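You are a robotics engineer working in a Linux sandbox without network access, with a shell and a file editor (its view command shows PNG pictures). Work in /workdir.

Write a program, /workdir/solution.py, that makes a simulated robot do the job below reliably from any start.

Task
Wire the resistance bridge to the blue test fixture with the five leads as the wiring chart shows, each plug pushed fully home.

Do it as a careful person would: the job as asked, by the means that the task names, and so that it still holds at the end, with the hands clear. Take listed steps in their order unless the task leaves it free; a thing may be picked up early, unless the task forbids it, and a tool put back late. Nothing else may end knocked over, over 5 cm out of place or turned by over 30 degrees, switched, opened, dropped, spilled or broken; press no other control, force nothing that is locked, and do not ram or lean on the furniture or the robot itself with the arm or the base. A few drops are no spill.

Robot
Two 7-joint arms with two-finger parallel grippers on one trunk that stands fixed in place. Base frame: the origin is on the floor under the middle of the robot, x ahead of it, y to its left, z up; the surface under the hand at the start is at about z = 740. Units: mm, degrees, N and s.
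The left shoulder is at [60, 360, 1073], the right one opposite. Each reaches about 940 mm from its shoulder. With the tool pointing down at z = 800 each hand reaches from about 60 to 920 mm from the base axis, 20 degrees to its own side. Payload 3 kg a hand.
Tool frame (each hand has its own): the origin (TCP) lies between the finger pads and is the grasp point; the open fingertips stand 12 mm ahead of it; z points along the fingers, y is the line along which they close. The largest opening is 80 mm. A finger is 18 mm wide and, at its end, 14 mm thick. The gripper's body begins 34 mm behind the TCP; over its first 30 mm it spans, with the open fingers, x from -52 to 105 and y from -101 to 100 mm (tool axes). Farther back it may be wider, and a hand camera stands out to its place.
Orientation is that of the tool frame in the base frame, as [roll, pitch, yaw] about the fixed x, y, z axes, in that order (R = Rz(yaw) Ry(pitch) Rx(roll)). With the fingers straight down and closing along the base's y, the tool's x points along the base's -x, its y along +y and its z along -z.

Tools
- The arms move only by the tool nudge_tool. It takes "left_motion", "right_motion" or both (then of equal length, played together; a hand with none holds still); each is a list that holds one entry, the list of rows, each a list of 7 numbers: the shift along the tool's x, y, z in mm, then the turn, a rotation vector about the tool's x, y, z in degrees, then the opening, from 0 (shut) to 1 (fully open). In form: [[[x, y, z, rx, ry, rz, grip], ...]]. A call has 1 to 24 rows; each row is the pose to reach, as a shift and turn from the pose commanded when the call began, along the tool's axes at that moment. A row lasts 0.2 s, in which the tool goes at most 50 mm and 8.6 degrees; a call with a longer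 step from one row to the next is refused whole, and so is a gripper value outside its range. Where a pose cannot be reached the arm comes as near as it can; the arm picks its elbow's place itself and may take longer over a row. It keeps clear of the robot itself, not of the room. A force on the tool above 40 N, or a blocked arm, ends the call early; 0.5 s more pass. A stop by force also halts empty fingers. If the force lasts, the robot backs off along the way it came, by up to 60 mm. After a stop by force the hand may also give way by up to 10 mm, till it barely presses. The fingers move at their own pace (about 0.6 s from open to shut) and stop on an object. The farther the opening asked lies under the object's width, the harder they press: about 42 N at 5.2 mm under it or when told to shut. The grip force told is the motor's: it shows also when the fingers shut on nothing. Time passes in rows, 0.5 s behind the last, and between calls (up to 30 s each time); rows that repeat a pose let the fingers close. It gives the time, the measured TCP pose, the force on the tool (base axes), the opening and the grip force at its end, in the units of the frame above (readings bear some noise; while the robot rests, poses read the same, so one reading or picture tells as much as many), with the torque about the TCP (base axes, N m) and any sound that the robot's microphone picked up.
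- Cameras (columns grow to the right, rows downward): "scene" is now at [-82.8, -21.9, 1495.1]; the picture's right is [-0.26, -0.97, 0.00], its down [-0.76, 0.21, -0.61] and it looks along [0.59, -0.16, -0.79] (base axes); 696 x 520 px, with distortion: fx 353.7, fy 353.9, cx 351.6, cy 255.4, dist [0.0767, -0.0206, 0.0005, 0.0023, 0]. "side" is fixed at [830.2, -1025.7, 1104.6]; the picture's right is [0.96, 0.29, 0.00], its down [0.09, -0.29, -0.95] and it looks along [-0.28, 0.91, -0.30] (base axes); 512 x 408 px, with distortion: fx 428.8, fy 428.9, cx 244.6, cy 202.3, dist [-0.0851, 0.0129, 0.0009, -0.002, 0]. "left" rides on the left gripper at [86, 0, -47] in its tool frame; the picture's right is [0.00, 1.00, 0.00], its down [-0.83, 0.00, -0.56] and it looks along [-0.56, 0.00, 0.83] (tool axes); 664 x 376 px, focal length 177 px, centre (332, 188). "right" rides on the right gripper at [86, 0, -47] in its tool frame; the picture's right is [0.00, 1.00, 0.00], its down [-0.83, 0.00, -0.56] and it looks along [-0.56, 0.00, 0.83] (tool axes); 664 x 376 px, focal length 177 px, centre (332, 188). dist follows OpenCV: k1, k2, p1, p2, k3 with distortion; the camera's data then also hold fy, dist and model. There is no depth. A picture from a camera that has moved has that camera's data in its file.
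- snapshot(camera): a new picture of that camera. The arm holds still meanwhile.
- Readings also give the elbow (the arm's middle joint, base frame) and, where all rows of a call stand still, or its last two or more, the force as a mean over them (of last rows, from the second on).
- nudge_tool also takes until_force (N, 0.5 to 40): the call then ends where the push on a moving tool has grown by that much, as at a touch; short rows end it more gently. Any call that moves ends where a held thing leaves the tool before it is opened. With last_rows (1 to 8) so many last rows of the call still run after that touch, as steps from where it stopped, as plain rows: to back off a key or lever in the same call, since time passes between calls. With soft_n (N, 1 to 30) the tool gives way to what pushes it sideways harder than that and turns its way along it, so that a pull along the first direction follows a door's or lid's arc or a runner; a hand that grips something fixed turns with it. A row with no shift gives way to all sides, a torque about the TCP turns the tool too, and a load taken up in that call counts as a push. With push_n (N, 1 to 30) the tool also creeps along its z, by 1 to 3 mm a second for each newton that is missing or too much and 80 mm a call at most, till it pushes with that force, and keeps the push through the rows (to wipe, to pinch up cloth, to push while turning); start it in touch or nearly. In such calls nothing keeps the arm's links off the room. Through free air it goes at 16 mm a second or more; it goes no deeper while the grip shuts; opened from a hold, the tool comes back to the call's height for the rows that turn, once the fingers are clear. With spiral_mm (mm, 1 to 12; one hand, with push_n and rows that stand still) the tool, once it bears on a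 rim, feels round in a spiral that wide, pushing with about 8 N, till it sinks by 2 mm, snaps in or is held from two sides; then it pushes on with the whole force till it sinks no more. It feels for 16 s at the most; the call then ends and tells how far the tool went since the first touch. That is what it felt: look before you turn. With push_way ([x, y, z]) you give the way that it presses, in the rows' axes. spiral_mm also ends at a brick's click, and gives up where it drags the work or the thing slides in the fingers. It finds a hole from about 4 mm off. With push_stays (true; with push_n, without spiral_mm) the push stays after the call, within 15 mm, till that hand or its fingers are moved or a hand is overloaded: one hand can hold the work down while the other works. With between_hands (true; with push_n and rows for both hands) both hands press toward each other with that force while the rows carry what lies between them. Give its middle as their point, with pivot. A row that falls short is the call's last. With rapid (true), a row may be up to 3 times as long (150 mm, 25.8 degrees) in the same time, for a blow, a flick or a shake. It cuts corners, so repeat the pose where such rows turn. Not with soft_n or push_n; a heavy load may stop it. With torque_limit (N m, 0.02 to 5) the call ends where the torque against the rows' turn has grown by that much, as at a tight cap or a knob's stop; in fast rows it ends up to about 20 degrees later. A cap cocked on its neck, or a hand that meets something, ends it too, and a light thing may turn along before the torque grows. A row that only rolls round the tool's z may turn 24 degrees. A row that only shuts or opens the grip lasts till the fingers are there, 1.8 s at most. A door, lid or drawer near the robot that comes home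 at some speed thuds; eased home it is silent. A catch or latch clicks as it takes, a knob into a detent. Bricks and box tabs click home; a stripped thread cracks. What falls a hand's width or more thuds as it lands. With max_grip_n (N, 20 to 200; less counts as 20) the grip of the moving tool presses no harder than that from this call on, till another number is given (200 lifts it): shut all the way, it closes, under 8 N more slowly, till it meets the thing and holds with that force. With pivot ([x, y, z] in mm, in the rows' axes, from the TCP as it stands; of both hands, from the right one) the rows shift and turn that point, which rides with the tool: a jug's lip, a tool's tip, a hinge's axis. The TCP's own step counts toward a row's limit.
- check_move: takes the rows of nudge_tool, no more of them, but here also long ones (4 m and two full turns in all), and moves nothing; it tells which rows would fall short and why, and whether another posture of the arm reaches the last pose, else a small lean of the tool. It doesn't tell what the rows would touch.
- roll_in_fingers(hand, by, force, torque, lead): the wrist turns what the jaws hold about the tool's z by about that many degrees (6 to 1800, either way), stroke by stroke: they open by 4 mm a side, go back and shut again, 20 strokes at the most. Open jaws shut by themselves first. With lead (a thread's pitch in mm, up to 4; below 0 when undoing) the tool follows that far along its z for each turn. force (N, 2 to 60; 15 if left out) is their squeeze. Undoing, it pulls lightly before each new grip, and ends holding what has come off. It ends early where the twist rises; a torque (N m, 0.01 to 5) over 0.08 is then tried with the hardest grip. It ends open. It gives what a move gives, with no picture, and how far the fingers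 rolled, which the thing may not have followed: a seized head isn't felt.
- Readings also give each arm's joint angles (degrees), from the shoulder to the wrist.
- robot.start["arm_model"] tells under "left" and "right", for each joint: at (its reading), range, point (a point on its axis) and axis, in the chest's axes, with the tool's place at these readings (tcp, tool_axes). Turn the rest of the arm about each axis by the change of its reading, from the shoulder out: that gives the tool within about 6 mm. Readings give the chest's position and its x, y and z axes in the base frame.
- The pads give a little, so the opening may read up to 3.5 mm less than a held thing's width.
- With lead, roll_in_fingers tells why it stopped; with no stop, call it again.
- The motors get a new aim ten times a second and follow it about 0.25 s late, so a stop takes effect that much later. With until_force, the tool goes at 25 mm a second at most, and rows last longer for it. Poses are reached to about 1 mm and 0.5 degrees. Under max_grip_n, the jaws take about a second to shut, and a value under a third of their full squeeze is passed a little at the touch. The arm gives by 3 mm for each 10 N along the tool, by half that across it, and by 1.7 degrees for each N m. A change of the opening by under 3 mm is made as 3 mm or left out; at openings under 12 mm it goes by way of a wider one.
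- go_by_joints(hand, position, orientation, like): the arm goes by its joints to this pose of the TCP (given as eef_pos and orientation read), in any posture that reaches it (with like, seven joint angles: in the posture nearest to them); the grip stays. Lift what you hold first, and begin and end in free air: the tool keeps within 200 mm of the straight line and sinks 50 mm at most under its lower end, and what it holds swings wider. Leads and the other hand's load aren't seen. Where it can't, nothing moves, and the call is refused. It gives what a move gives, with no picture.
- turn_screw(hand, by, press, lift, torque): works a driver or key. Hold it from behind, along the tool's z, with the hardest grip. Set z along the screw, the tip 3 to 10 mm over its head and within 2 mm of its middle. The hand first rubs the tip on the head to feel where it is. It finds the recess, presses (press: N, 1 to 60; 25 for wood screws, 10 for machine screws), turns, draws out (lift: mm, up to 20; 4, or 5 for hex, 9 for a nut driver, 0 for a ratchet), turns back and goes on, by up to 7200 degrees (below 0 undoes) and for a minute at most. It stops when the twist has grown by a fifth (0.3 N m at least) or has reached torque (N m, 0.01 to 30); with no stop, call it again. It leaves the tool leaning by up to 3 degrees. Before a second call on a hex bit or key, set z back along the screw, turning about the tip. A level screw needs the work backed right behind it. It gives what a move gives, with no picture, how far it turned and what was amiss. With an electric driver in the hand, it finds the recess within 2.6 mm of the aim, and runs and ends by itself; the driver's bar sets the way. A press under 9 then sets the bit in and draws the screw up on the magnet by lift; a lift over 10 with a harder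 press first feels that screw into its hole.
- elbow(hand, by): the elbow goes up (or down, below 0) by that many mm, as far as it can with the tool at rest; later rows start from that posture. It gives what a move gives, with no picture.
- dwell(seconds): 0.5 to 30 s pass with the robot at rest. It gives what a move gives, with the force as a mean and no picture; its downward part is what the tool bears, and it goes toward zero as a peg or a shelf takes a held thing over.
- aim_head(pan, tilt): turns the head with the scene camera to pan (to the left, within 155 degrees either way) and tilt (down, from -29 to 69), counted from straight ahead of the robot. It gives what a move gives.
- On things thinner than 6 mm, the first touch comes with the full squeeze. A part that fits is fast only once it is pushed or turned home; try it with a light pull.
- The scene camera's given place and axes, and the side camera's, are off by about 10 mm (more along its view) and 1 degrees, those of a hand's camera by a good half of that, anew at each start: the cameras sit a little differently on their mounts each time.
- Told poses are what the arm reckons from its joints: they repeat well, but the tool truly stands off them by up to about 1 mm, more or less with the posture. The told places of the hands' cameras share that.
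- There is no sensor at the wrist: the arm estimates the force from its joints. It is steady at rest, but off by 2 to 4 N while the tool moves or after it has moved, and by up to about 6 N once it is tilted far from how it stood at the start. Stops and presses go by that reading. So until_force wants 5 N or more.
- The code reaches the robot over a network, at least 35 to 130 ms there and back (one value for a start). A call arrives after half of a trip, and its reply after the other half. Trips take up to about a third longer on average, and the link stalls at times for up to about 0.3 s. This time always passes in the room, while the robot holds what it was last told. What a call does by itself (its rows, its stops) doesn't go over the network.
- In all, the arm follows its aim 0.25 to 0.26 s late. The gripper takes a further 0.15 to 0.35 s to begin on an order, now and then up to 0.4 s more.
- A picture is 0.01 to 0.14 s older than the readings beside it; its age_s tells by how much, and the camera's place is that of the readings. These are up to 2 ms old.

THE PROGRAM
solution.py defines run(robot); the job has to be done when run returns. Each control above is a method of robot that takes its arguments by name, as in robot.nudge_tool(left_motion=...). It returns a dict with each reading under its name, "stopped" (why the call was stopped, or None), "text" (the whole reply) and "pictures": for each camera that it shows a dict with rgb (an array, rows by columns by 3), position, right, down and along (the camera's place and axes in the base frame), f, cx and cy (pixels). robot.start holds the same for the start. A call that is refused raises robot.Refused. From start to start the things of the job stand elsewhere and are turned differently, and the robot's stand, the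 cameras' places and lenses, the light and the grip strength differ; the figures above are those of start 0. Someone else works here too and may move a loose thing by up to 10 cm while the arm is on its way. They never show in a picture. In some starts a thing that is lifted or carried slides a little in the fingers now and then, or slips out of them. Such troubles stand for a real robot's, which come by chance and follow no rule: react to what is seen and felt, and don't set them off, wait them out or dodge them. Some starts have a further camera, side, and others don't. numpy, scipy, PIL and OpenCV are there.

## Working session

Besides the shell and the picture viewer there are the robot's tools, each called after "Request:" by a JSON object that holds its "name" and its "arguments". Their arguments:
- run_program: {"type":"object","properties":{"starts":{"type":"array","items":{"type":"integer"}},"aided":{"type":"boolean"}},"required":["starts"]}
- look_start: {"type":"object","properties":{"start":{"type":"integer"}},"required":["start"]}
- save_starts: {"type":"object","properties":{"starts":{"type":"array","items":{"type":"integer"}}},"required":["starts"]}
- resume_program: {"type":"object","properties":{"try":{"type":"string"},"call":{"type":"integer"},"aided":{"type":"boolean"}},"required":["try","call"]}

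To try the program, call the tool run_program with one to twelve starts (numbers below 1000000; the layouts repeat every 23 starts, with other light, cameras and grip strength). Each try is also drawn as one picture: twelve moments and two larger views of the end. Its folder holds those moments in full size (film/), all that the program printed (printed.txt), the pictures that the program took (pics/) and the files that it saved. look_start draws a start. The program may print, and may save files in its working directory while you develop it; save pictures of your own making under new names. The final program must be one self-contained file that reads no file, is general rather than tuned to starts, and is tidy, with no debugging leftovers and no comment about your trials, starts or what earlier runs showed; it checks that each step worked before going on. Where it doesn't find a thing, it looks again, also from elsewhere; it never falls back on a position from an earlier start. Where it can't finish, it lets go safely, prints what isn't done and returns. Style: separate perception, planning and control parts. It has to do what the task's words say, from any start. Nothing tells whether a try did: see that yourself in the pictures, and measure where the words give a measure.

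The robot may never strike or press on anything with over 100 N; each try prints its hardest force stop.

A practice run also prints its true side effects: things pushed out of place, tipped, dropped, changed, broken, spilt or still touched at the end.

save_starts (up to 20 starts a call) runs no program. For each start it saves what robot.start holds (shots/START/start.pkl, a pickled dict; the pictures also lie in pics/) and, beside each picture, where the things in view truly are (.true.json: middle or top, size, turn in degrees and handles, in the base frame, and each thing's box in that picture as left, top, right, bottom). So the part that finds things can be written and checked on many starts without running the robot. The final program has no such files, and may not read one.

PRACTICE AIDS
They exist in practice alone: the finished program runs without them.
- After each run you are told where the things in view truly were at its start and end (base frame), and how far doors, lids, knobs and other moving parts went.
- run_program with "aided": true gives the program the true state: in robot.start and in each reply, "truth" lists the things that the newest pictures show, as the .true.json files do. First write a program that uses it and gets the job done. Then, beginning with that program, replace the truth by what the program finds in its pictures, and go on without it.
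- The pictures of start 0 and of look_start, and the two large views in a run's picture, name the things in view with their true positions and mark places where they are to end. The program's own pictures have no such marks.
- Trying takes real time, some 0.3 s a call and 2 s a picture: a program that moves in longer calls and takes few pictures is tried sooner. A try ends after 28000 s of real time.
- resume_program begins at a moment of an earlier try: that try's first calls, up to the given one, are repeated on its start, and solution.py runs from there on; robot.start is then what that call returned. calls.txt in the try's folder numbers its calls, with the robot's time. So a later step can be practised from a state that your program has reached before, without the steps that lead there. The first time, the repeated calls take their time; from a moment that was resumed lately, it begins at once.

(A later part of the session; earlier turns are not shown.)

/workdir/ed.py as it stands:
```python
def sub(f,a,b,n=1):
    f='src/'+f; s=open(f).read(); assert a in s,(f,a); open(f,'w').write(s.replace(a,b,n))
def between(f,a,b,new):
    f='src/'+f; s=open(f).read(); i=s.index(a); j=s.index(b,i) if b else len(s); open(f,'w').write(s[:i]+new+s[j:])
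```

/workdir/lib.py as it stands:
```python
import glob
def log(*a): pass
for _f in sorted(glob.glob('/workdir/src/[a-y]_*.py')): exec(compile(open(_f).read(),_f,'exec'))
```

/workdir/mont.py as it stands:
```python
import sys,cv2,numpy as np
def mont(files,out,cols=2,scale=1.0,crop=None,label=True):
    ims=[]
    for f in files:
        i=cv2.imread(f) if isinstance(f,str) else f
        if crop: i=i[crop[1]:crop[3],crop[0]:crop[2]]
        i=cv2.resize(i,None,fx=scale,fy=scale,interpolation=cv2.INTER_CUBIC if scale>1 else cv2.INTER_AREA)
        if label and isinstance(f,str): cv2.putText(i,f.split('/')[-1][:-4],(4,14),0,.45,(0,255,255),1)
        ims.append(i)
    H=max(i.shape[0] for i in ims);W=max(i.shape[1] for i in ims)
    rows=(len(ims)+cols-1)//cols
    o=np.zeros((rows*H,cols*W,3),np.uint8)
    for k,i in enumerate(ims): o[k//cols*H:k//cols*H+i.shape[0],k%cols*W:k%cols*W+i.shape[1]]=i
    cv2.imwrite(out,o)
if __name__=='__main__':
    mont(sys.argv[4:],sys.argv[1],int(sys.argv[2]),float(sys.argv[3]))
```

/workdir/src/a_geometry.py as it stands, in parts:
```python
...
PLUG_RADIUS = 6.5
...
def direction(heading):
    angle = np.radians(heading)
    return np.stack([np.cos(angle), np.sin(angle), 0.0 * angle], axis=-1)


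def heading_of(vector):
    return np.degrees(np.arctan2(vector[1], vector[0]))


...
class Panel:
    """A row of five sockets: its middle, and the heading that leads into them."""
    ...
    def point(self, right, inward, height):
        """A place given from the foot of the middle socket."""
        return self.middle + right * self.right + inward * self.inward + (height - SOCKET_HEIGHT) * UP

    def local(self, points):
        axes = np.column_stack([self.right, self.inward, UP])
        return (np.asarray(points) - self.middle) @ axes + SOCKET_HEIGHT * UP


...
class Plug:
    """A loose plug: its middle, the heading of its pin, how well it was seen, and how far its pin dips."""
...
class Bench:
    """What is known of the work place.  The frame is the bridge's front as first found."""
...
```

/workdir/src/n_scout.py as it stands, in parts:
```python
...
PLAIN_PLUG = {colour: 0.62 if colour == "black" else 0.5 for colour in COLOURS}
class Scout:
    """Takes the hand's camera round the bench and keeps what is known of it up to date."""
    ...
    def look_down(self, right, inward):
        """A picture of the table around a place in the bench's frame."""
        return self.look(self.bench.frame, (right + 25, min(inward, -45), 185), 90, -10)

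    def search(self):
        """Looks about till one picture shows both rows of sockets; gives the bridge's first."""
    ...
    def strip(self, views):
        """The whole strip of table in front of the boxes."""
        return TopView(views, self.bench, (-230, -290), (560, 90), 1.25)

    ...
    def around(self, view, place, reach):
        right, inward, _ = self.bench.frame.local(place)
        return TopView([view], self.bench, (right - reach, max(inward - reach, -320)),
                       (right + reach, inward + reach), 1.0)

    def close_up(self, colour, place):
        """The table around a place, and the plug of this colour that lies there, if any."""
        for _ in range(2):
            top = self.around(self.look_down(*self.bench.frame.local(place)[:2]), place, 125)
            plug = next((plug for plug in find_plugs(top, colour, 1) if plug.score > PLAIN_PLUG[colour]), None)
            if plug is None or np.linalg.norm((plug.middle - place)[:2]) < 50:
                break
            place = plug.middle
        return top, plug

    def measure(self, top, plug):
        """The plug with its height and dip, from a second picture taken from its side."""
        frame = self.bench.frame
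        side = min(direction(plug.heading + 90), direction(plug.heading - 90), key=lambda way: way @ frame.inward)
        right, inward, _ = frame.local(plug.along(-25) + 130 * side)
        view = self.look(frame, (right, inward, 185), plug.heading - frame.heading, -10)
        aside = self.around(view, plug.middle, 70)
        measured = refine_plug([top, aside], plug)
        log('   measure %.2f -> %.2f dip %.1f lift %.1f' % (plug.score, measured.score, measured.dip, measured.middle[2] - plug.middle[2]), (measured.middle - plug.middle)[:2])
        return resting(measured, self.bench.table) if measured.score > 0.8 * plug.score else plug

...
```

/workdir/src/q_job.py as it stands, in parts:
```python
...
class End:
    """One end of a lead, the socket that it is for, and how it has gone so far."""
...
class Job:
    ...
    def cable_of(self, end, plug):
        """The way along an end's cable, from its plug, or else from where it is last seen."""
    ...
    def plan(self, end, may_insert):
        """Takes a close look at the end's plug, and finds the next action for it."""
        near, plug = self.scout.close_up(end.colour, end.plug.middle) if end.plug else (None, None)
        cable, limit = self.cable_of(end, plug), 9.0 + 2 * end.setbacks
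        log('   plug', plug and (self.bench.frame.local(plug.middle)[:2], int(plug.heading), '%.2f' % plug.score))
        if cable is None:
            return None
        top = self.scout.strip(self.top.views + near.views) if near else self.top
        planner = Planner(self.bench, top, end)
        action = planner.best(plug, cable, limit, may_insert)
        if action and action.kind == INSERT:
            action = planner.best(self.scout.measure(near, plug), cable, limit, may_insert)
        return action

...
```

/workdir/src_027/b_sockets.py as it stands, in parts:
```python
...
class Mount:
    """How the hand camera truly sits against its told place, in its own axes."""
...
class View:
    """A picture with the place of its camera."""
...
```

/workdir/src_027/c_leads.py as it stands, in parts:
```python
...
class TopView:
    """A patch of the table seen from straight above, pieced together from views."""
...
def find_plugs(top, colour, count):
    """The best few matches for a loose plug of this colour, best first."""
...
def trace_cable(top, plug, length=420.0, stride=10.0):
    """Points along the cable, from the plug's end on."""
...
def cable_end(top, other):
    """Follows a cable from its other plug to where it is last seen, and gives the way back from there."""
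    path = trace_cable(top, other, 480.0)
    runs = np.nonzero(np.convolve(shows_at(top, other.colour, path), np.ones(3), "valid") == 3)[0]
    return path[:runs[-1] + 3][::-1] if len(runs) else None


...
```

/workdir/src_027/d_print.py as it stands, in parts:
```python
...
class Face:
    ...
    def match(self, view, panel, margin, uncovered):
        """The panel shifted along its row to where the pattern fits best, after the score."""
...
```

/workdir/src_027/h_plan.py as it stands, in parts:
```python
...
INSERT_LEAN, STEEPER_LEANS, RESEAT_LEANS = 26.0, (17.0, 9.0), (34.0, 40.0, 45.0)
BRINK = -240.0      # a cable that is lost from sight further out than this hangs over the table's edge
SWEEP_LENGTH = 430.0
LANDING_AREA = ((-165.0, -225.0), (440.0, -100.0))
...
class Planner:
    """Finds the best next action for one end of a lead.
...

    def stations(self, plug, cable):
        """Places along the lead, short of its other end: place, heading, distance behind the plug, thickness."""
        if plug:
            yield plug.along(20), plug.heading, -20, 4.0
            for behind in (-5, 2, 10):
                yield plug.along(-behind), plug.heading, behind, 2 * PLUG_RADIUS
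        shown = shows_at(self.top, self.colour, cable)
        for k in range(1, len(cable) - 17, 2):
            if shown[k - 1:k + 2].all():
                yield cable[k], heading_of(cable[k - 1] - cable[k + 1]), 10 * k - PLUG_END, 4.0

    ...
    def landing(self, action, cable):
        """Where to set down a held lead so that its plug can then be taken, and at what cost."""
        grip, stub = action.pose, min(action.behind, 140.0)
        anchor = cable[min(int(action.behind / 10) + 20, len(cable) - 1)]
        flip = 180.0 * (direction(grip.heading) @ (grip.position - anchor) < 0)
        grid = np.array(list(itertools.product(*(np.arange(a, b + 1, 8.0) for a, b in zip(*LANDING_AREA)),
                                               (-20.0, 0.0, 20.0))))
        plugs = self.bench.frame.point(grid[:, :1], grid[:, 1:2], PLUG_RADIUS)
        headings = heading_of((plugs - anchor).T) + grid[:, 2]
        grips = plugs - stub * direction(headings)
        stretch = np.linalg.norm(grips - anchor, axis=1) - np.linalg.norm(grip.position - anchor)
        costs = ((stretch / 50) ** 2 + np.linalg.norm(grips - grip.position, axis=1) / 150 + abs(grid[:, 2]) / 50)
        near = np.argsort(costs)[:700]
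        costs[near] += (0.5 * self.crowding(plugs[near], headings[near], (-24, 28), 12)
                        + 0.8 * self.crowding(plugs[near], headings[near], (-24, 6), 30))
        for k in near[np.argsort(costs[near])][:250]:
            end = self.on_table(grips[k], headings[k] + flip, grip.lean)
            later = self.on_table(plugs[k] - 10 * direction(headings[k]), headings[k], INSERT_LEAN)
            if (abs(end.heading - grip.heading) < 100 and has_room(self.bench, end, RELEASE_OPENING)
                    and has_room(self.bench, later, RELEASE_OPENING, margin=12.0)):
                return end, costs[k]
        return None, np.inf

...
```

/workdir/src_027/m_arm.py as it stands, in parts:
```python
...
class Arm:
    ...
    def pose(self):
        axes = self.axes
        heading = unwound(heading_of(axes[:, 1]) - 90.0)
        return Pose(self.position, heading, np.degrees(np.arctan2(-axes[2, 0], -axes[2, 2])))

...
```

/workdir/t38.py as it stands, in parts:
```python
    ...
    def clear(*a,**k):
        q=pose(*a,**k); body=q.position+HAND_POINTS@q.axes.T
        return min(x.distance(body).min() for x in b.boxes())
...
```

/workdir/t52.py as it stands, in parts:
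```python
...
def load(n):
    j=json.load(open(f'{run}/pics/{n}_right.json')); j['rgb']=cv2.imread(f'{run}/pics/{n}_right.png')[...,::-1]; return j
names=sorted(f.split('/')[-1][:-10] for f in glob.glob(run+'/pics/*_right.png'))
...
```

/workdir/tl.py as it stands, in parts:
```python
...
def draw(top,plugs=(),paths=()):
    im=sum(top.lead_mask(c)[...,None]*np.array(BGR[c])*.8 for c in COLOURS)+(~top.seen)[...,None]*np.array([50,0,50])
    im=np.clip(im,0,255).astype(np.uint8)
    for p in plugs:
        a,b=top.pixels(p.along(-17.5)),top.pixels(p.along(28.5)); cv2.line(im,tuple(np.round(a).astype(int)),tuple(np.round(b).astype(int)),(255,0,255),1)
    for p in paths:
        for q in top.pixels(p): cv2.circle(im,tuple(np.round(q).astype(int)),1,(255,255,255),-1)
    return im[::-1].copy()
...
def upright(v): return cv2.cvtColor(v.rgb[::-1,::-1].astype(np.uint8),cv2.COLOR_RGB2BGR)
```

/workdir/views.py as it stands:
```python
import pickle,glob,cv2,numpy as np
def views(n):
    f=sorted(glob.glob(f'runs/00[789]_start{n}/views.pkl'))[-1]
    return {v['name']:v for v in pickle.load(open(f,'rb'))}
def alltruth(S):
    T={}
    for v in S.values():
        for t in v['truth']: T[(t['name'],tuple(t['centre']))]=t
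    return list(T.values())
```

View /workdir/v/a.png

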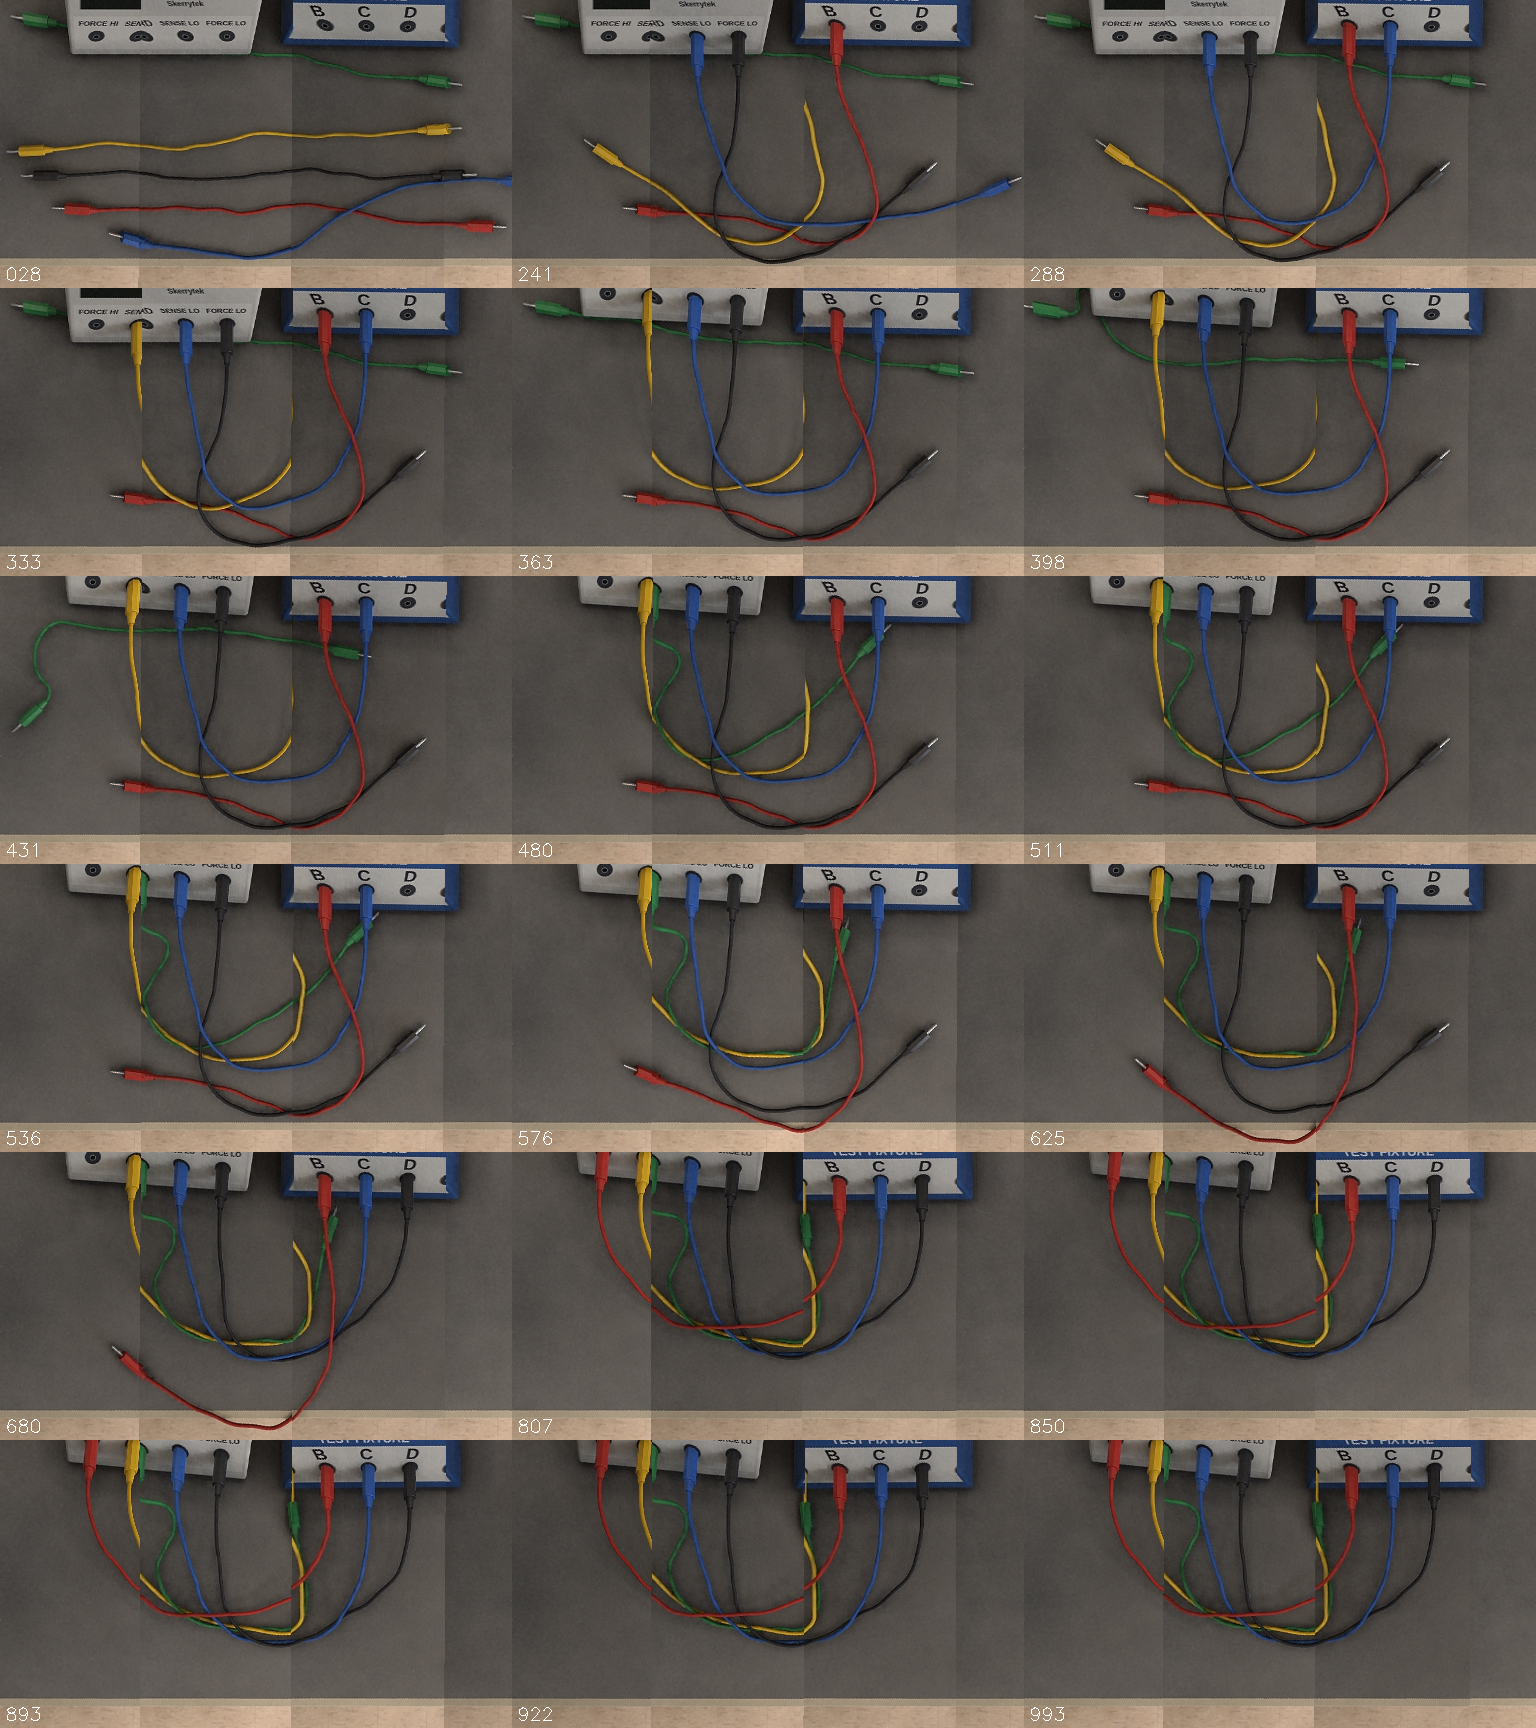

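```bash
cd /workdir && cat > t53.py <<'EOF'
from tl import *
import json
run='runs/027_start201'
t,s,P,w,k,names,starts=pickle.load(open('t52.pkl','rb')); m=Mount(t,s); P=[Panel(*p) for p in P]
def load(n):
    j=json.load(open(f'{run}/pics/{n}_right.json')); j['rgb']=cv2.imread(f'{run}/pics/{n}_right.png')[...,::-1]; return View(j,m,24.)
b=Bench(P[0],[Panel(np.array([598,10,780.])+12.5*direction(39.5),39.5),P[1]],w)
W=dict(red=(0,1),yellow=(1,0),green=(2,4),blue=(3,2),black=(4,3))
for c,(i,j) in W.items(): b.plugged[0,i]=c; b.plugged[1,j]=c
del b.plugged[1,4]
ims=[]
for n in sys.argv[1:]:
    i=names.index(n)
    if int(n)<600: b.plugged.pop((1,3),0); b.plugged.pop((0,0),0)
    else: b.plugged[1,3]='black'; b.plugged[0,0]='red'
    V=[load(x) for x in names[i:i+6]]
    top=TopView(V[:4],b,(-230,-290),(560,90),1.25)
    pl=find_plugs(top,'green',3); print(n,[(b.frame.local(p.middle)[:2],int(p.heading),round(p.score,2)) for p in pl],[b.frame.local(v.position) for v in V[4:]])
    other=Plug('green',b.panels[0].point(0,-25,PLUG_RADIUS),b.panels[0].heading)
    c2=cable_end(top,other); c1=trace_cable(top,pl[0])
    ims.append(draw(top,pl[:1],[c1]));ims.append(draw(top,[],[c2]))
cv2.imwrite('v/a.png',np.vstack([np.hstack(ims[i:i+2]) for i in range(0,len(ims),2)]))
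EOF
python t53.py 480 536 680 993
```

```text
480 [(array([237.9, -27.9]), 0, 0.42), (array([ 340.2, -126.2]), 176, 0.07), (array([ 311.3, -151.7]), -3, 0.07)] [array([267. , -40.4, 193.4]), array([ 116.4, -157.1,  146.9])]
536 [(array([238.7, -28.5]), 2, 0.44), (array([ 339. , -124.9]), 177, 0.07), (array([ 310.6, -151. ]), -2, 0.07)] [array([268.1, -39. , 191.9]), array([  73.3, -133.5,  182.8])]
680 [(array([209.7, -31.5]), 29, 0.36), (array([-13.5, -10. ]), 108, 0.29), (array([ -39.1, -191.9]), 94, 0.07)] [array([ -11.3, -184.5,  193.7]), array([-102. , -302.8,  192.9])]
993 [(array([169.2, -30.6]), 49, 0.66), (array([ 182.4, -138.1]), -156, 0.22), (array([ 160.8, -173.7]), 2, 0.1)] [array([196.4, -39.3, 193.5]), array([196.6, -39.4, 198.2])]
```

View /workdir/v/a.png

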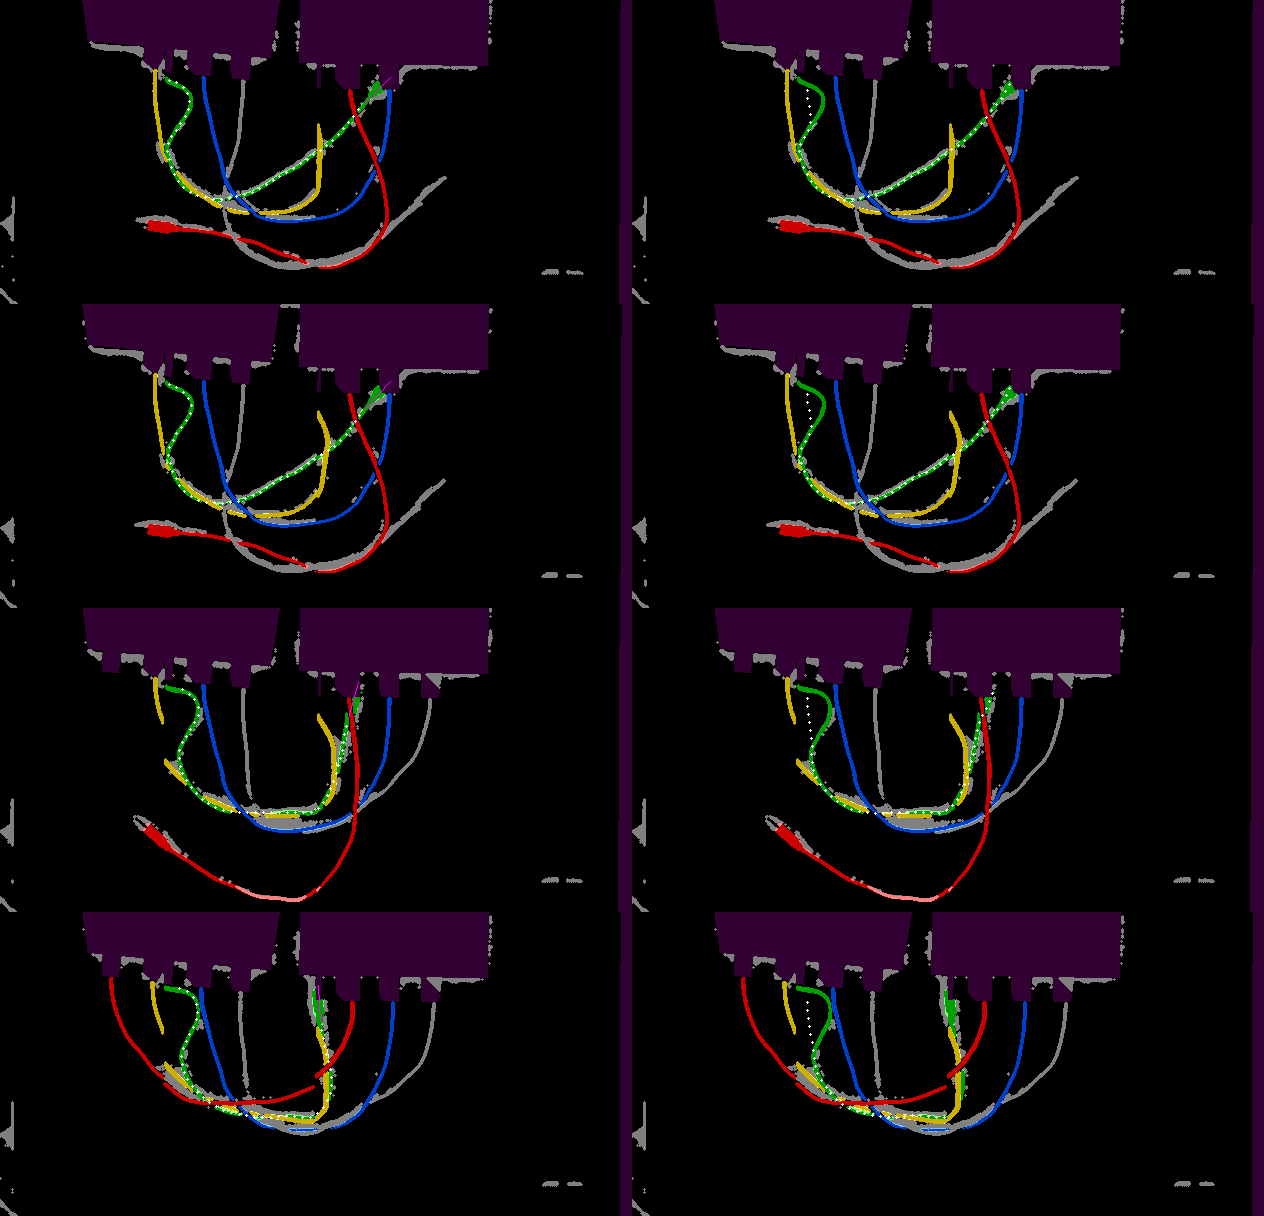

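```bash
cd /workdir && cat > t54.py <<'EOF'
exec(open('t53.py').read().split('ims=[]')[0])
for n in sys.argv[1:]:
    i=names.index(n)
    if int(n)<600: b.plugged.pop((1,3),0); b.plugged.pop((0,0),0)
    else: b.plugged[1,3]='black'; b.plugged[0,0]='red'
    V=[load(x) for x in names[i:i+6]]
    top=TopView(V[:4],b,(-230,-290),(560,90),1.25)
    pl=find_plugs(top,'green',3)[0]
    sc=Scout(None); sc.bench=b
    near=sc.around(V[4],pl.middle,125); p2=find_plugs(near,'green',1)[0]; print(n,'near',b.frame.local(p2.middle),p2.heading,p2.score)
    other=Plug('green',b.panels[0].point(0,-25,PLUG_RADIUS),b.panels[0].heading)
    for plug in (p2,None):
        cable=trace_cable(top,plug) if plug else cable_end(top,other)
        pn=Planner(b,sc.strip(V[:5]),End('green',1,4))
        print(' stations',[s[2] for s in pn.stations(plug,cable)])
        for f in (pn.shift,pn.rake):
            a=f(plug,cable,60.)
            print('  ',a and (a.kind,round(a.cost,1),a.behind,b.frame.local(a.pose.position)[:2],a.pose.heading,a.pose.lean,b.frame.local(a.end.position)[:2],a.end.heading))
EOF
python t54.py 480 536 680 993
```

```text
480 near [241.9 -19.6   6.5] 5.400000000000006 0.4062334895133972
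 stations [-20, -5, 2, 10, 78.5, 138.5, 158.5, 178.5, 198.5]
   ('shift', np.float64(6.0), 78.5, array([191.1, -79.4]), np.float64(-0.5999999999999659), 20, array([ 207.5, -203.5]), np.float64(-60.85822762265158))
   ('rake', np.float32(8.6), 78.5, array([186.3, -61.7]), np.float64(-119.9953180579572), -46, array([ 206., -135.]), np.float64(-119.9953180579572))
 stations [38.5, 58.5, 98.5, 118.5, 158.5, 178.5, 198.5, 218.5, 238.5, 278.5]
   ('shift', np.float64(7.4), 98.5, array([199. , -71.9]), np.float64(2.0000000000000284), 20, array([ 210.3, -190.3]), np.float64(-55.9099478683046))
   ('rake', np.float32(9.2), 118.5, array([184.6, -62.3]), np.float64(45.004681942042794), 26, array([ 184.6, -135. ]), np.float64(45.004681942042794))
536 near [243.5 -20.4   6.5] 4.0 0.3833456039428711
 stations [-20, -5, 2, 10, 78.5, 98.5, 118.5, 138.5, 158.5, 178.5, 198.5, 218.5, 238.5]
   ('shift', np.float64(7.1), 138.5, array([ 146.4, -117.1]), np.float64(-12.5), 0, array([ 156.6, -168.4]), np.float64(-69.12421715134501))
   ('rake', np.float32(10.8), 98.5, array([179.2, -74.7]), np.float64(45.004681942042794), 26, array([ 179.2, -135. ]), np.float64(45.004681942042794))
 stations [38.5, 58.5, 98.5, 118.5, 138.5, 158.5, 178.5, 198.5, 218.5, 238.5, 258.5, 278.5]
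   ('shift', np.float64(7.9), 178.5, array([ 138.1, -121.2]), np.float64(-19.000000000000057), 0, array([ 156.8, -164.3]), np.float64(-70.67308113285078))
   ('rake', np.float32(11.4), 138.5, array([171.3, -79.8]), np.float64(45.004681942042794), 26, array([ 171.3, -135. ]), np.float64(45.004681942042794))
numpy/_core/fromnumeric.py:3860: RuntimeWarning: Mean of empty slice.
  return _methods._mean(a, axis=axis, dtype=dtype,
numpy/_core/_methods.py:144: RuntimeWarning: invalid value encountered in divide
  ret = ret.dtype.type(ret / rcount)
/workdir/src/c_leads.py:58: RuntimeWarning: invalid value encountered in cast
  ground = cv2.medianBlur(np.clip(mat, 1, 255).astype(np.uint8), 2 * int(25 / self.step) + 1)
/workdir/src/c_leads.py:59: RuntimeWarning: divide by zero encountered in log
  shares["black"] = np.clip(np.log(ground / lightest) / 0.35, -0.2, 2.0)
/workdir/src/c_leads.py:60: RuntimeWarning: divide by zero encountered in divide
  light, long = np.clip(np.log(darkest / ground) / 0.5, -0.4, 1.5), np.ones((1, int(35 / self.step)), np.uint8)
Traceback (most recent call last):
  File "/workdir/t54.py", line 10, in <module>
    near=sc.around(V[4],pl.middle,125); p2=find_plugs(near,'green',1)[0]; print(n,'near',b.frame.local(p2.middle),p2.heading,p2.score)
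                                           ~~~~~~~~~~~~~~~~~~~~~~~~~~^^^
IndexError: list index out of range
```

```bash
cd /workdir && python t54.py 993 2>&1 | tail; cat > t55.py <<'EOF'
exec(open('t53.py').read().split('ims=[]')[0])
ims=[cv2.resize(upright(load(n))[0:330,80:600],None,fx=1.5,fy=1.5,interpolation=cv2.INTER_CUBIC) for n in sys.argv[1:]]
cv2.imwrite('v/a.png',np.vstack([np.hstack(ims[i:i+2]) for i in range(0,len(ims),2)]))
EOF
python t55.py 1002 1010 1012 998
```

```text
993 near [168.  -41.2   6.5] 53.099999999999994 0.4203585684299469
 stations [-20, -5, 2, 10, 38.5, 58.5, 118.5, 138.5, 158.5, 238.5]
   ('shift', np.float64(7.3), 10, array([169.4, -51.1]), np.float64(53.099999999999994), 12, array([ 209. , -209.6]), np.float64(-41.5618850462165))
   ('rake', np.float32(13.5), 58.5, array([192.2, -76.2]), np.float64(15.004681942042794), 26, array([ 158.3, -135. ]), np.float64(15.004681942042794))
 stations [38.5]
   ('shift', np.float64(35.1), 38.5, array([ 149.9, -166.9]), np.float64(131.00000000000006), 0, array([ 142.4, -199.2]), np.float64(92.9010684342179))
   None
```

View /workdir/v/a.png

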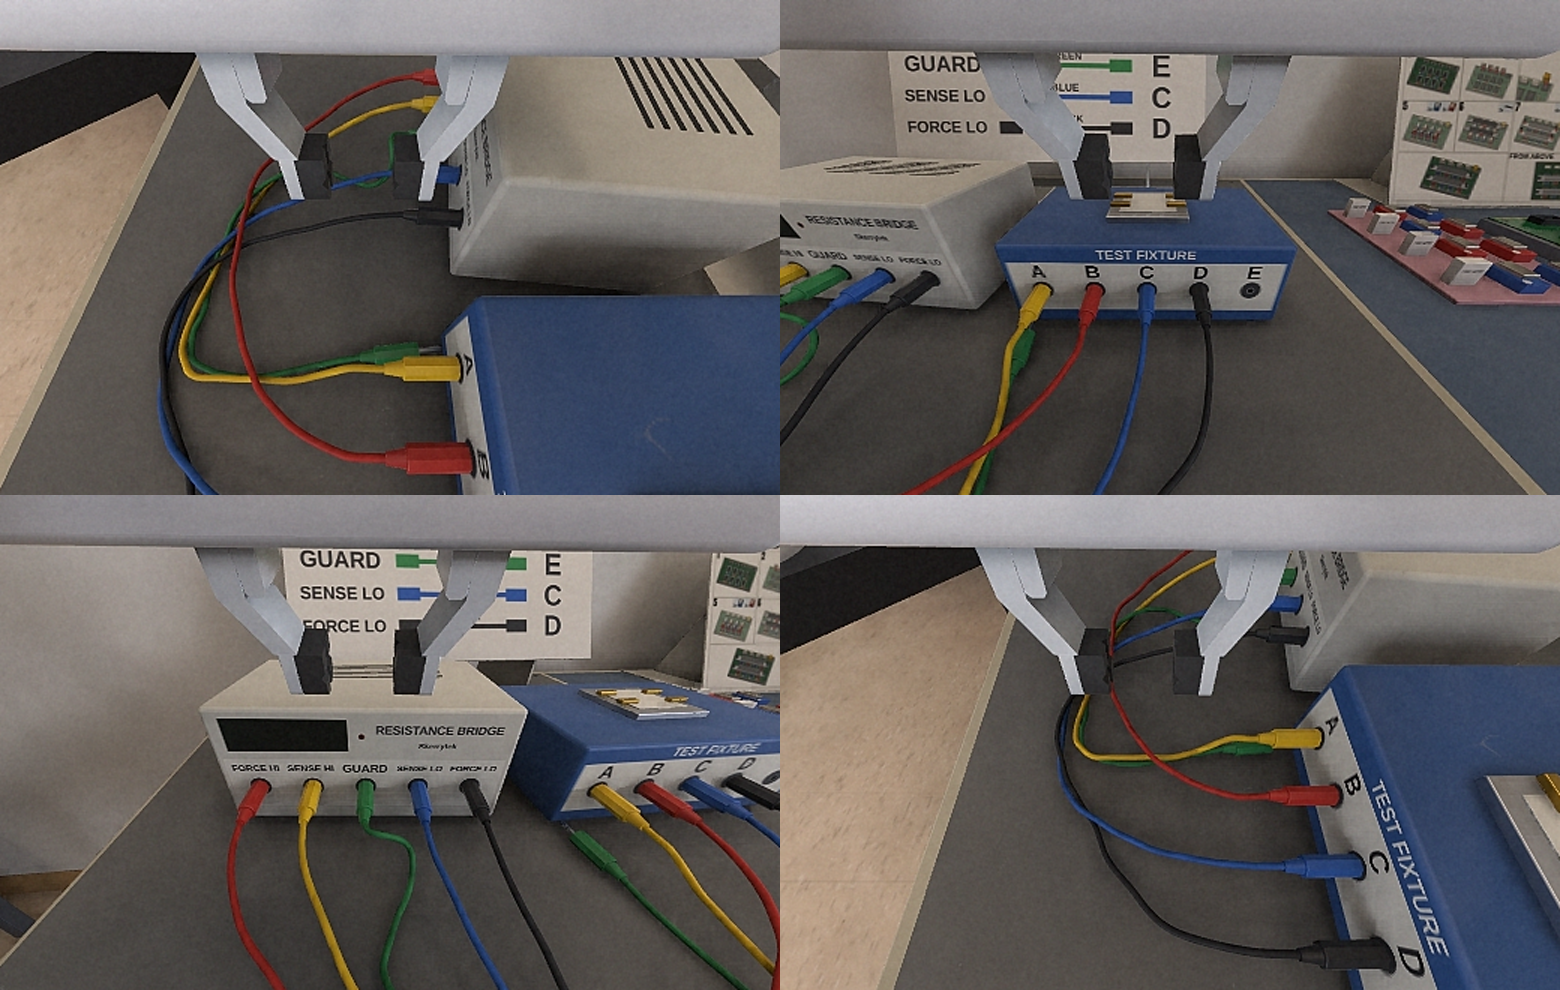

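```bash
cd /workdir && python - <<'EOF'
import glob,re
for f in sorted(glob.glob('runs/0[12]*/log.txt')):
    L=open(f).read().split('\n'); 
    for i,l in enumerate(L):
        m=re.match(r'\s+shift (\S+) beh (\d+)',l)
        if m and int(m[2])>=70 and f>'runs/016':
            head=[x for x in L[:i] if x.startswith('#p')][-1]; who=re.search(r'the .* of the \w+',head)[0]
            prev=[x for x in L[:i] if x.startswith('   plug')][-1]
            nxt=next((j for j in range(i+1,len(L)) if L[j].startswith('#p') and who in L[j]),None)
            mis=[x for x in L[i+1:i+8] if 'MISHAP' in x]
            print(f[5:-8],re.sub(r'array|[()]| +(?= )','',prev[8:]+' |'+l[8:]+' -> '+(L[nxt+1][8:] if nxt else '')),mis[0][10:30] if mis else '')
EOF
```

```text
017_start73 None | 5.7 beh 78 hd 29 lean 20 op 16 [263.7 -81.7] [ 301.4, -164.9], -36 -> None the place is out of 
017_start73 None | 6.3 beh 98 hd 16 lean 20 op 16 [258.2 -95. ] [ 281.6, -167.9], -36 -> None the lead is caught, 
017_start73 None | 5.7 beh 98 hd 31 lean 0 op 16 [ 244. -111.9] [ 265. , -179.4], -38 -> sture [ 87.9 57.9 -68.4 113.1 58.4 51.9 -143.4] [ 11.2 -15.3 27.7] the lead is caught, 
017_start73 [283.1, -66.7], -11, '0.61' | 5.1 beh 78 hd 2 lean 0 op 16 [ 236.6 -125.2] [ 244.7, -182.7], -40 -> sture [ 87.6 71.8 -80.7 118.3 77.7 73.4 13.2] [ -6.6 17.4 -41. ] 
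017_start76 [326. , -41.5], 1, '0.91' | 6.7 beh 78 hd 18 lean 20 op 17 [271.1 -97.5] [ 284.5, -163. ], -43 -> sture [ 85. 74.9 -77.7 121.6 78.9 52.6 11.7] [ -9.3 18.2 -49.3] 
018_start105 [392.2, 7.9], -35, '0.76' | 11.5 beh 338 hd -70 lean 0 op 16 [ 104. -136.7] [ 123.4, -140.5], -82 -> sture [-75.6 -73.5 97.8 120.4 79.5 75.4 56.9] [-12.6 17.6 -50.2] the lead is caught, 
018_start105 [392.6, -3.4], -44, '0.81' | 10.3 beh 218 hd 6 lean 20 op 16 [195. -78.6] [ 163.6, -151.9], -76 -> sture [-85.8 -72. 105.8 114.6 88.4 50. -27.1] [ -7.7 9.4 -28.2] the way down is bloc
018_start105 [392.9, -3.9], -45, '0.82' | 10.2 beh 238 hd 3 lean 20 op 16 [182. -93.7] [ 164.1, -151. ], -76 -> sture [-82.2 -71.5 104.9 118.3 88.8 49.6 -23.8] [ -8.5 9.5 -29. ] the lead is caught, 
018_start105 [397.2, 74.9], -11, '0.80' | 12.0 beh 338 hd -56 lean 20 op 16 [ 126.1 -122.2] [ 145.6, -142.9], -80 -> sture [-73.7 -75.2 101.4 118. 65.6 60.2 53.7] [-15.5 14.8 -51.1] the lead is caught, 
018_start105 [407.5, 35.2], -18, '0.90' | 9.8 beh 258 hd -7 lean 20 op 16 [ 199.5 -116.8] [ 188.4, -150.6], -77 -> sture [-81.1 -75.2 102.6 120.6 87.9 52.6 -13.6] [-14.1 15.7 -48.8] the fingers shut on 
018_start105 [407.2, 34.4], -18, '0.91' | 11.2 beh 318 hd -31 lean 20 op 16 [ 147.2 -146.3] [ 142.1, -137. ], -83 ->  
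018_start114 [350.5, -40.9], -27, '0.90' | 9.5 beh 238 hd -19 lean 0 op 16 [ 138.4 -146.4] [ 127.1, -188.3], -47 -> sture [-93. -74.5 99.1 111.8 78.6 76.4 25. ] [ -7.8 18.5 -48.2] 
018_start114 None | 7.0 beh 158 hd 49 lean 0 op 16 [-10.3 -91.8] [ -30. , -104.4], 14 -> [335.3, -83. ], 0, '0.89' the fingers shut on 
018_start95 [368. , -36.3], 12, '0.73' | 5.4 beh 78 hd 17 lean 20 op 16 [ 327.7 -103.6] [ 350.3, -153.9], -32 -> sture [-113.6 -75.5 107.6 95.2 72.8 51.4 9.7] [ -3.8 9.7 -26.7] 
018_start95 [287.9, -76.4], -16, '0.76' | 5.9 beh 98 hd -11 lean 20 op 16 [ 206.1 -130.7] [ 216.5, -185.7], -44 -> sture [-90.6 -75.5 102.9 114.1 72. 54.5 27.3] [ -9.6 16.4 -46.5] 
018_start97 [ -79.9, -118.5], 110, '0.84' | 5.3 beh 98 hd 127 lean 0 op 16 [ 13.3 -148.4] [ 12.6, -163.7], 142 -> re 0.88 -> 0.87 dip -1.8 lift 0.1 [ 0.3 -0.3] 
020_start115 [ -85.8, -122.9], 114, '0.86' | 5.4 beh 78 hd 130 lean 0 op 16 [ -10.4 -143.2] [ -19.7, -197. ], 156 -> [ -95.5, -220.2], 149, '0.87' 
020_start118 [ -49.4, -139.7], 140, '0.91' | 6.9 beh 78 hd 149 lean 0 op 16 [ 28.3 -129.7] [ 24.5, -125.8], 125 -> [ -51.9, -100.8], 109, '0.95' 
020_start118 [-159.1, -176.3], 142, '0.90' | 5.8 beh 118 hd 139 lean 0 op 16 [ -42.3 -157.2] [ -38.2, -167. ], 155 -> [-157.2, -187.3], 147, '0.89' 
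020_start120 None | 7.7 beh 118 hd 14 lean 20 op 16 [-56.7 -65.5] [ -74.7, -181.7], 94 -> [-162.9, -139.7], 104, '0.86' 
020_start124 [ 351.7, -111.8], -32, '0.90' | 9.0 beh 178 hd -51 lean 0 op 16 [ 176.3 -135.2] [ 159.8, -146.3], -50 -> [ 333.2, -130.6], -26, '0.89' 
020_start132 [ 257. , -125.8], -38, '0.86' | 5.0 beh 78 hd 135 lean 0 op 16 [ 179.1 -134.6] [ 181.3, -173.7], 126 -> [ 268.7, -158.2], -49, '0.90' 
020_start135 None | 4.8 beh 78 hd 4 lean 0 op 16 [ 305.2 -176.9] [ 304.3, -177.2], -27 -> [ 339.8, -162.2], -19, '0.93' 
020_start137 None | 5.0 beh 78 hd -5 lean 0 op 16 [ 303.3 -205.5] [ 301.8, -207.4], -34 -> [ 339.2, -201.4], -24, '0.87' 
021_start145 None | 4.8 beh 78 hd -4 lean 0 op 16 [ 299.8 -203.9] [ 301.6, -206. ], -35 -> [ 341.5, -195.2], -13, '0.82' 
021_start148 None | 4.8 beh 78 hd 0 lean 0 op 16 [ 315.3 -185.3] [ 318.8, -187.7], -31 -> [ 357.8, -178.4], -25, '0.81' 
021_start148 [ 22.4, -174.2], 78, '0.87' | 5.2 beh 78 hd -93 lean 0 op 16 [ 71.8 -234.9] [ 65.5, -225.4], -45 -> [ 13.1, -180.8], 78, '0.79' the fingers shut on 
021_start148 [ 13.1, -180.8], 78, '0.79' | 5.5 beh 98 hd 97 lean 0 op 16 [ 77.7 -254.4] [ 69.3, -219.3], 138 -> [ -31.4, -219.8], 118, '0.87' 
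021_start153 [ 0.8, -168. ], 101, '0.81' | 6.1 beh 118 hd 107 lean 0 op 16 [ 101. -231.2] [ 69.6, -194.9], 149 -> [ -42.8, -200. ], 96, '0.86' 
021_start153 None | 9.1 beh 218 hd -58 lean 0 op 16 [ 243.7 -163.5] [ 257.1, -164.2], -19 -> [ 54.7, -201.8], 177, '0.65' 
021_start154 None | 7.6 beh 118 hd 49 lean 0 op 16 [ 264.3 -113. ] [ 286.8, -160.5], -33 -> None the fingers shut on 
021_start154 None | 9.4 beh 98 hd -1 lean 20 op 17 [ 283.6 -131.1] [ 290.7, -157.5], -33 -> None 
021_start154 None | 7.8 beh 98 hd 157 lean 0 op 16 [ 293.9 -159.9] [ 291., -159.], 147 -> None 
021_start154 None | 7.7 beh 98 hd 62 lean 20 op 17 [286.9 -82.5] [ 338.2, -163.4], -34 -> [ 398.4, -135.6], 10, '0.90' 
021_start157 [ 22. , -171.3], 100, '0.82' | 6.6 beh 138 hd 96 lean 0 op 16 [ 138.5 -245.6] [ 113., -190.], 149 -> [ -23.8, -209.1], 103, '0.87' 
024_start142 None | 9.5 beh 138 hd -108 lean 0 op 16 [ 51.1 -158.9] [ 85.9, -130.3], -87 -> [ 1.5, -55. ], 47, '0.52' the lead is caught, 
026_start161 None | 13.0 beh 258 hd -8 lean 0 op 16 [ 217.4 -188.3] [ 231.7, -158.8], -73 -> None the fingers shut on 
026_start161 None | 7.0 beh 138 hd 28 lean 0 op 16 [ 233.6 -128. ] [ 233.7, -150.8], -52 -> [ 332.6, -138.9], -93, '0.90' 
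026_start173 None | 7.5 beh 158 hd 36 lean 0 op 16 [ 247.6 -103.8] [ 251.7, -109.1], 120 -> None the fingers shut on 
026_start173 None | 11.4 beh 158 hd 60 lean 20 op 17 [230.9 -29.9] [ 280.1, -122.2], -37 -> None the way down is bloc
026_start173 None | 9.7 beh 118 hd 62 lean 20 op 16 [247.1 -59.2] [ 243.6, -145.3], -24 -> [236.1, -83. ], 147, '0.68' 
026_start176 [ 368.4, -130.8], -49, '0.90' | 8.0 beh 78 hd -46 lean 0 op 16 [ 290. -128.7] [ 252.8, -137.9], -49 -> [ 368.2, -133.2], -39, '0.90' the fingers shut on 
026_start178 [265.3, -55.3], -3, '0.77' | 5.8 beh 78 hd -15 lean 20 op 16 [ 204.7 -104.7] [ 208.4, -200.5], -63 -> [ 263.8, -195. ], -72, '0.90' 
026_start180 [ 17.5, -168.6], 82, '0.81' | 8.0 beh 158 hd -63 lean 0 op 16 [ 130.8 -276.8] [ 65.2, -185.2], -28 -> [ 17.8, -168.2], 82, '0.77' the fingers shut on 
026_start180 [ 17.8, -168.2], 82, '0.77' | 8.1 beh 178 hd -51 lean 0 op 16 [ 153.5 -277.2] [ 62.6, -177.3], -25 -> [ 17.9, -167.5], 82, '0.74' the fingers shut on 
026_start180 [ 17.9, -167.5], 82, '0.74' | 7.7 beh 78 hd -90 lean 0 op 16 [ 69. -226.9] [ 65.5, -222.4], -43 -> [ 19.5, -167.5], 73, '0.86' the fingers shut on 
```

```bash
cd /workdir && cat > /tmp/p1.py <<'EOF'
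from ed import *
between('n_scout.py','    def close_up(self','    def measure(self','''    def close_up(self, colour, place):
        """The table around a place, and the plug of this colour there, if any; from aside if it is hidden."""
        for aside in (0, 85, -70):
            for _ in range(2):
                right, inward, _ = self.bench.frame.local(place)
                top = self.around(self.look_down(right + aside, inward), place, 125)
                plug = next((plug for plug in find_plugs(top, colour, 1) if plug.score > PLAIN_PLUG[colour]), None)
                if plug is None or np.linalg.norm((plug.middle - place)[:2]) < 50:
                    break
                place = plug.middle
            if plug:
                break
        return top, plug

''')
between('q_job.py','''        near, plug = self.scout.close_up(end.colour, end.plug.middle) if''','''        planner = Planner(''','''        cable, near, plug = self.cable_of(end, end.plug), None, None
        if end.plug or (cable is not None and self.bench.frame.local(cable[0])[1] > BRINK):
            near, plug = self.scout.close_up(end.colour, end.plug.middle if end.plug else cable[0])
        cable, limit = self.cable_of(end, plug), 9.0 + 2 * end.setbacks
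        log('   plug', plug and (self.bench.frame.local(plug.middle)[:2], int(plug.heading), '%.2f' % plug.score), 'unseen' * (not end.plug))
        if cable is None:
            return None
        top = self.scout.strip(self.top.views + near.views) if near else self.top
''')
between('h_plan.py','''        """Where to set down a held lead''','''        near = np.argsort(costs)''','''        """Where to set down a held lead so that its plug can then be taken, and at what cost.

        A long end that lies close to the boxes can't be lifted clear.  It is drawn out, trailing.
        """
        grip, frame = action.pose, self.bench.frame
        trails = action.behind > 90 and frame.local(cable[0])[1] > LANDING_AREA[1][1]
        stub = action.behind if trails else min(action.behind, 140.0)
        anchor = cable[min(int(action.behind / 10) + 20, len(cable) - 1)]
        flip = 180.0 * (direction(grip.heading) @ (grip.position - anchor) < 0)
        grid = np.array(list(itertools.product(*(np.arange(a, b + 1, 8.0) for a, b in zip(*LANDING_AREA)),
                                               (-20.0, 0.0, 20.0))))
        plugs = frame.point(grid[:, :1], grid[:, 1:2], PLUG_RADIUS)
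        headings = heading_of((cable[0] - plugs if trails else plugs - anchor).T) + grid[:, 2]
        grips = plugs - stub * direction(headings)
        stretch = np.linalg.norm(grips - anchor, axis=1) - np.linalg.norm(grip.position - anchor)
        costs = ((np.maximum(stretch, 0 if trails else -np.inf) / 50) ** 2 + abs(grid[:, 2]) / 50
                 + np.linalg.norm(grips - grip.position, axis=1) / 150
                 + np.maximum(BRINK - 10 - frame.local(grips)[:, 1], 0) / 5)
''')
sub('h_plan.py','''            if shown[k - 1:k + 2].all():
''','''            if shown[k - 1:k + 2].all() and self.bench.frame.local(cable[k])[1] > TABLE_EDGE + 8:
''')
sub('h_plan.py','''BRINK = -240.0 ''','''TABLE_EDGE = -280.0
BRINK = -240.0 ''')
EOF
PYTHONPATH=. python /tmp/p1.py; python t54.py 480 536 993 2>&1 | sed 's/np.float64//g; s/array//g' | cut -c1-200
```

```text
480 near [241.9 -19.6   6.5] 5.400000000000006 0.4062334895133972
 stations [-20, -5, 2, 10, 78.5, 138.5, 158.5, 178.5, 198.5]
   ('shift', (6.0), 78.5, ([191.1, -79.4]), (-0.5999999999999659), 20, ([ 207.5, -203.5]), (-60.85822762265158))
   ('rake', np.float32(8.6), 78.5, ([186.3, -61.7]), (-119.9953180579572), -46, ([ 206., -135.]), (-119.9953180579572))
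 stations [38.5, 58.5, 98.5, 118.5, 158.5, 178.5, 198.5, 218.5, 238.5, 278.5]
   ('shift', (7.8), 98.5, ([199. , -71.9]), (2.0000000000000284), 20, ([  44. , -163.8]), (-8.312256172496745))
   ('rake', np.float32(9.2), 118.5, ([184.6, -62.3]), (45.004681942042794), 26, ([ 184.6, -135. ]), (45.004681942042794))
536 near [243.5 -20.4   6.5] 4.0 0.3833456039428711
 stations [-20, -5, 2, 10, 78.5, 98.5, 118.5, 138.5, 158.5, 178.5, 198.5, 218.5, 238.5]
   ('shift', (7.5), 138.5, ([ 146.4, -117.1]), (-12.5), 0, ([  27.4, -187.1]), (-8.658942323678815))
   ('rake', np.float32(10.8), 98.5, ([179.2, -74.7]), (45.004681942042794), 26, ([ 179.2, -135. ]), (45.004681942042794))
 stations [38.5, 58.5, 98.5, 118.5, 138.5, 158.5, 178.5, 198.5, 218.5, 238.5, 258.5, 278.5]
   ('shift', (8.4), 178.5, ([ 138.1, -121.2]), (-19.000000000000057), 0, ([  -8.4, -216.5]), (-6.352715187988963))
   ('rake', np.float32(11.4), 138.5, ([171.3, -79.8]), (45.004681942042794), 26, ([ 171.3, -135. ]), (45.004681942042794))
993 near [168.  -41.2   6.5] 53.099999999999994 0.4203585684299469
 stations [-20, -5, 2, 10, 38.5, 58.5, 118.5, 138.5, 158.5, 238.5]
   ('shift', (7.3), 10, ([169.4, -51.1]), (53.099999999999994), 12, ([ 209. , -209.6]), (-41.5618850462165))
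   ('rake', np.float32(13.5), 58.5, ([192.2, -76.2]), (15.004681942042794), 26, ([ 158.3, -135. ]), (15.004681942042794))
 stations [38.5]
   ('shift', (35.1), 38.5, ([ 149.9, -166.9]), (131.00000000000006), 0, ([ 142.4, -199.2]), (92.9010684342179))
   None
```

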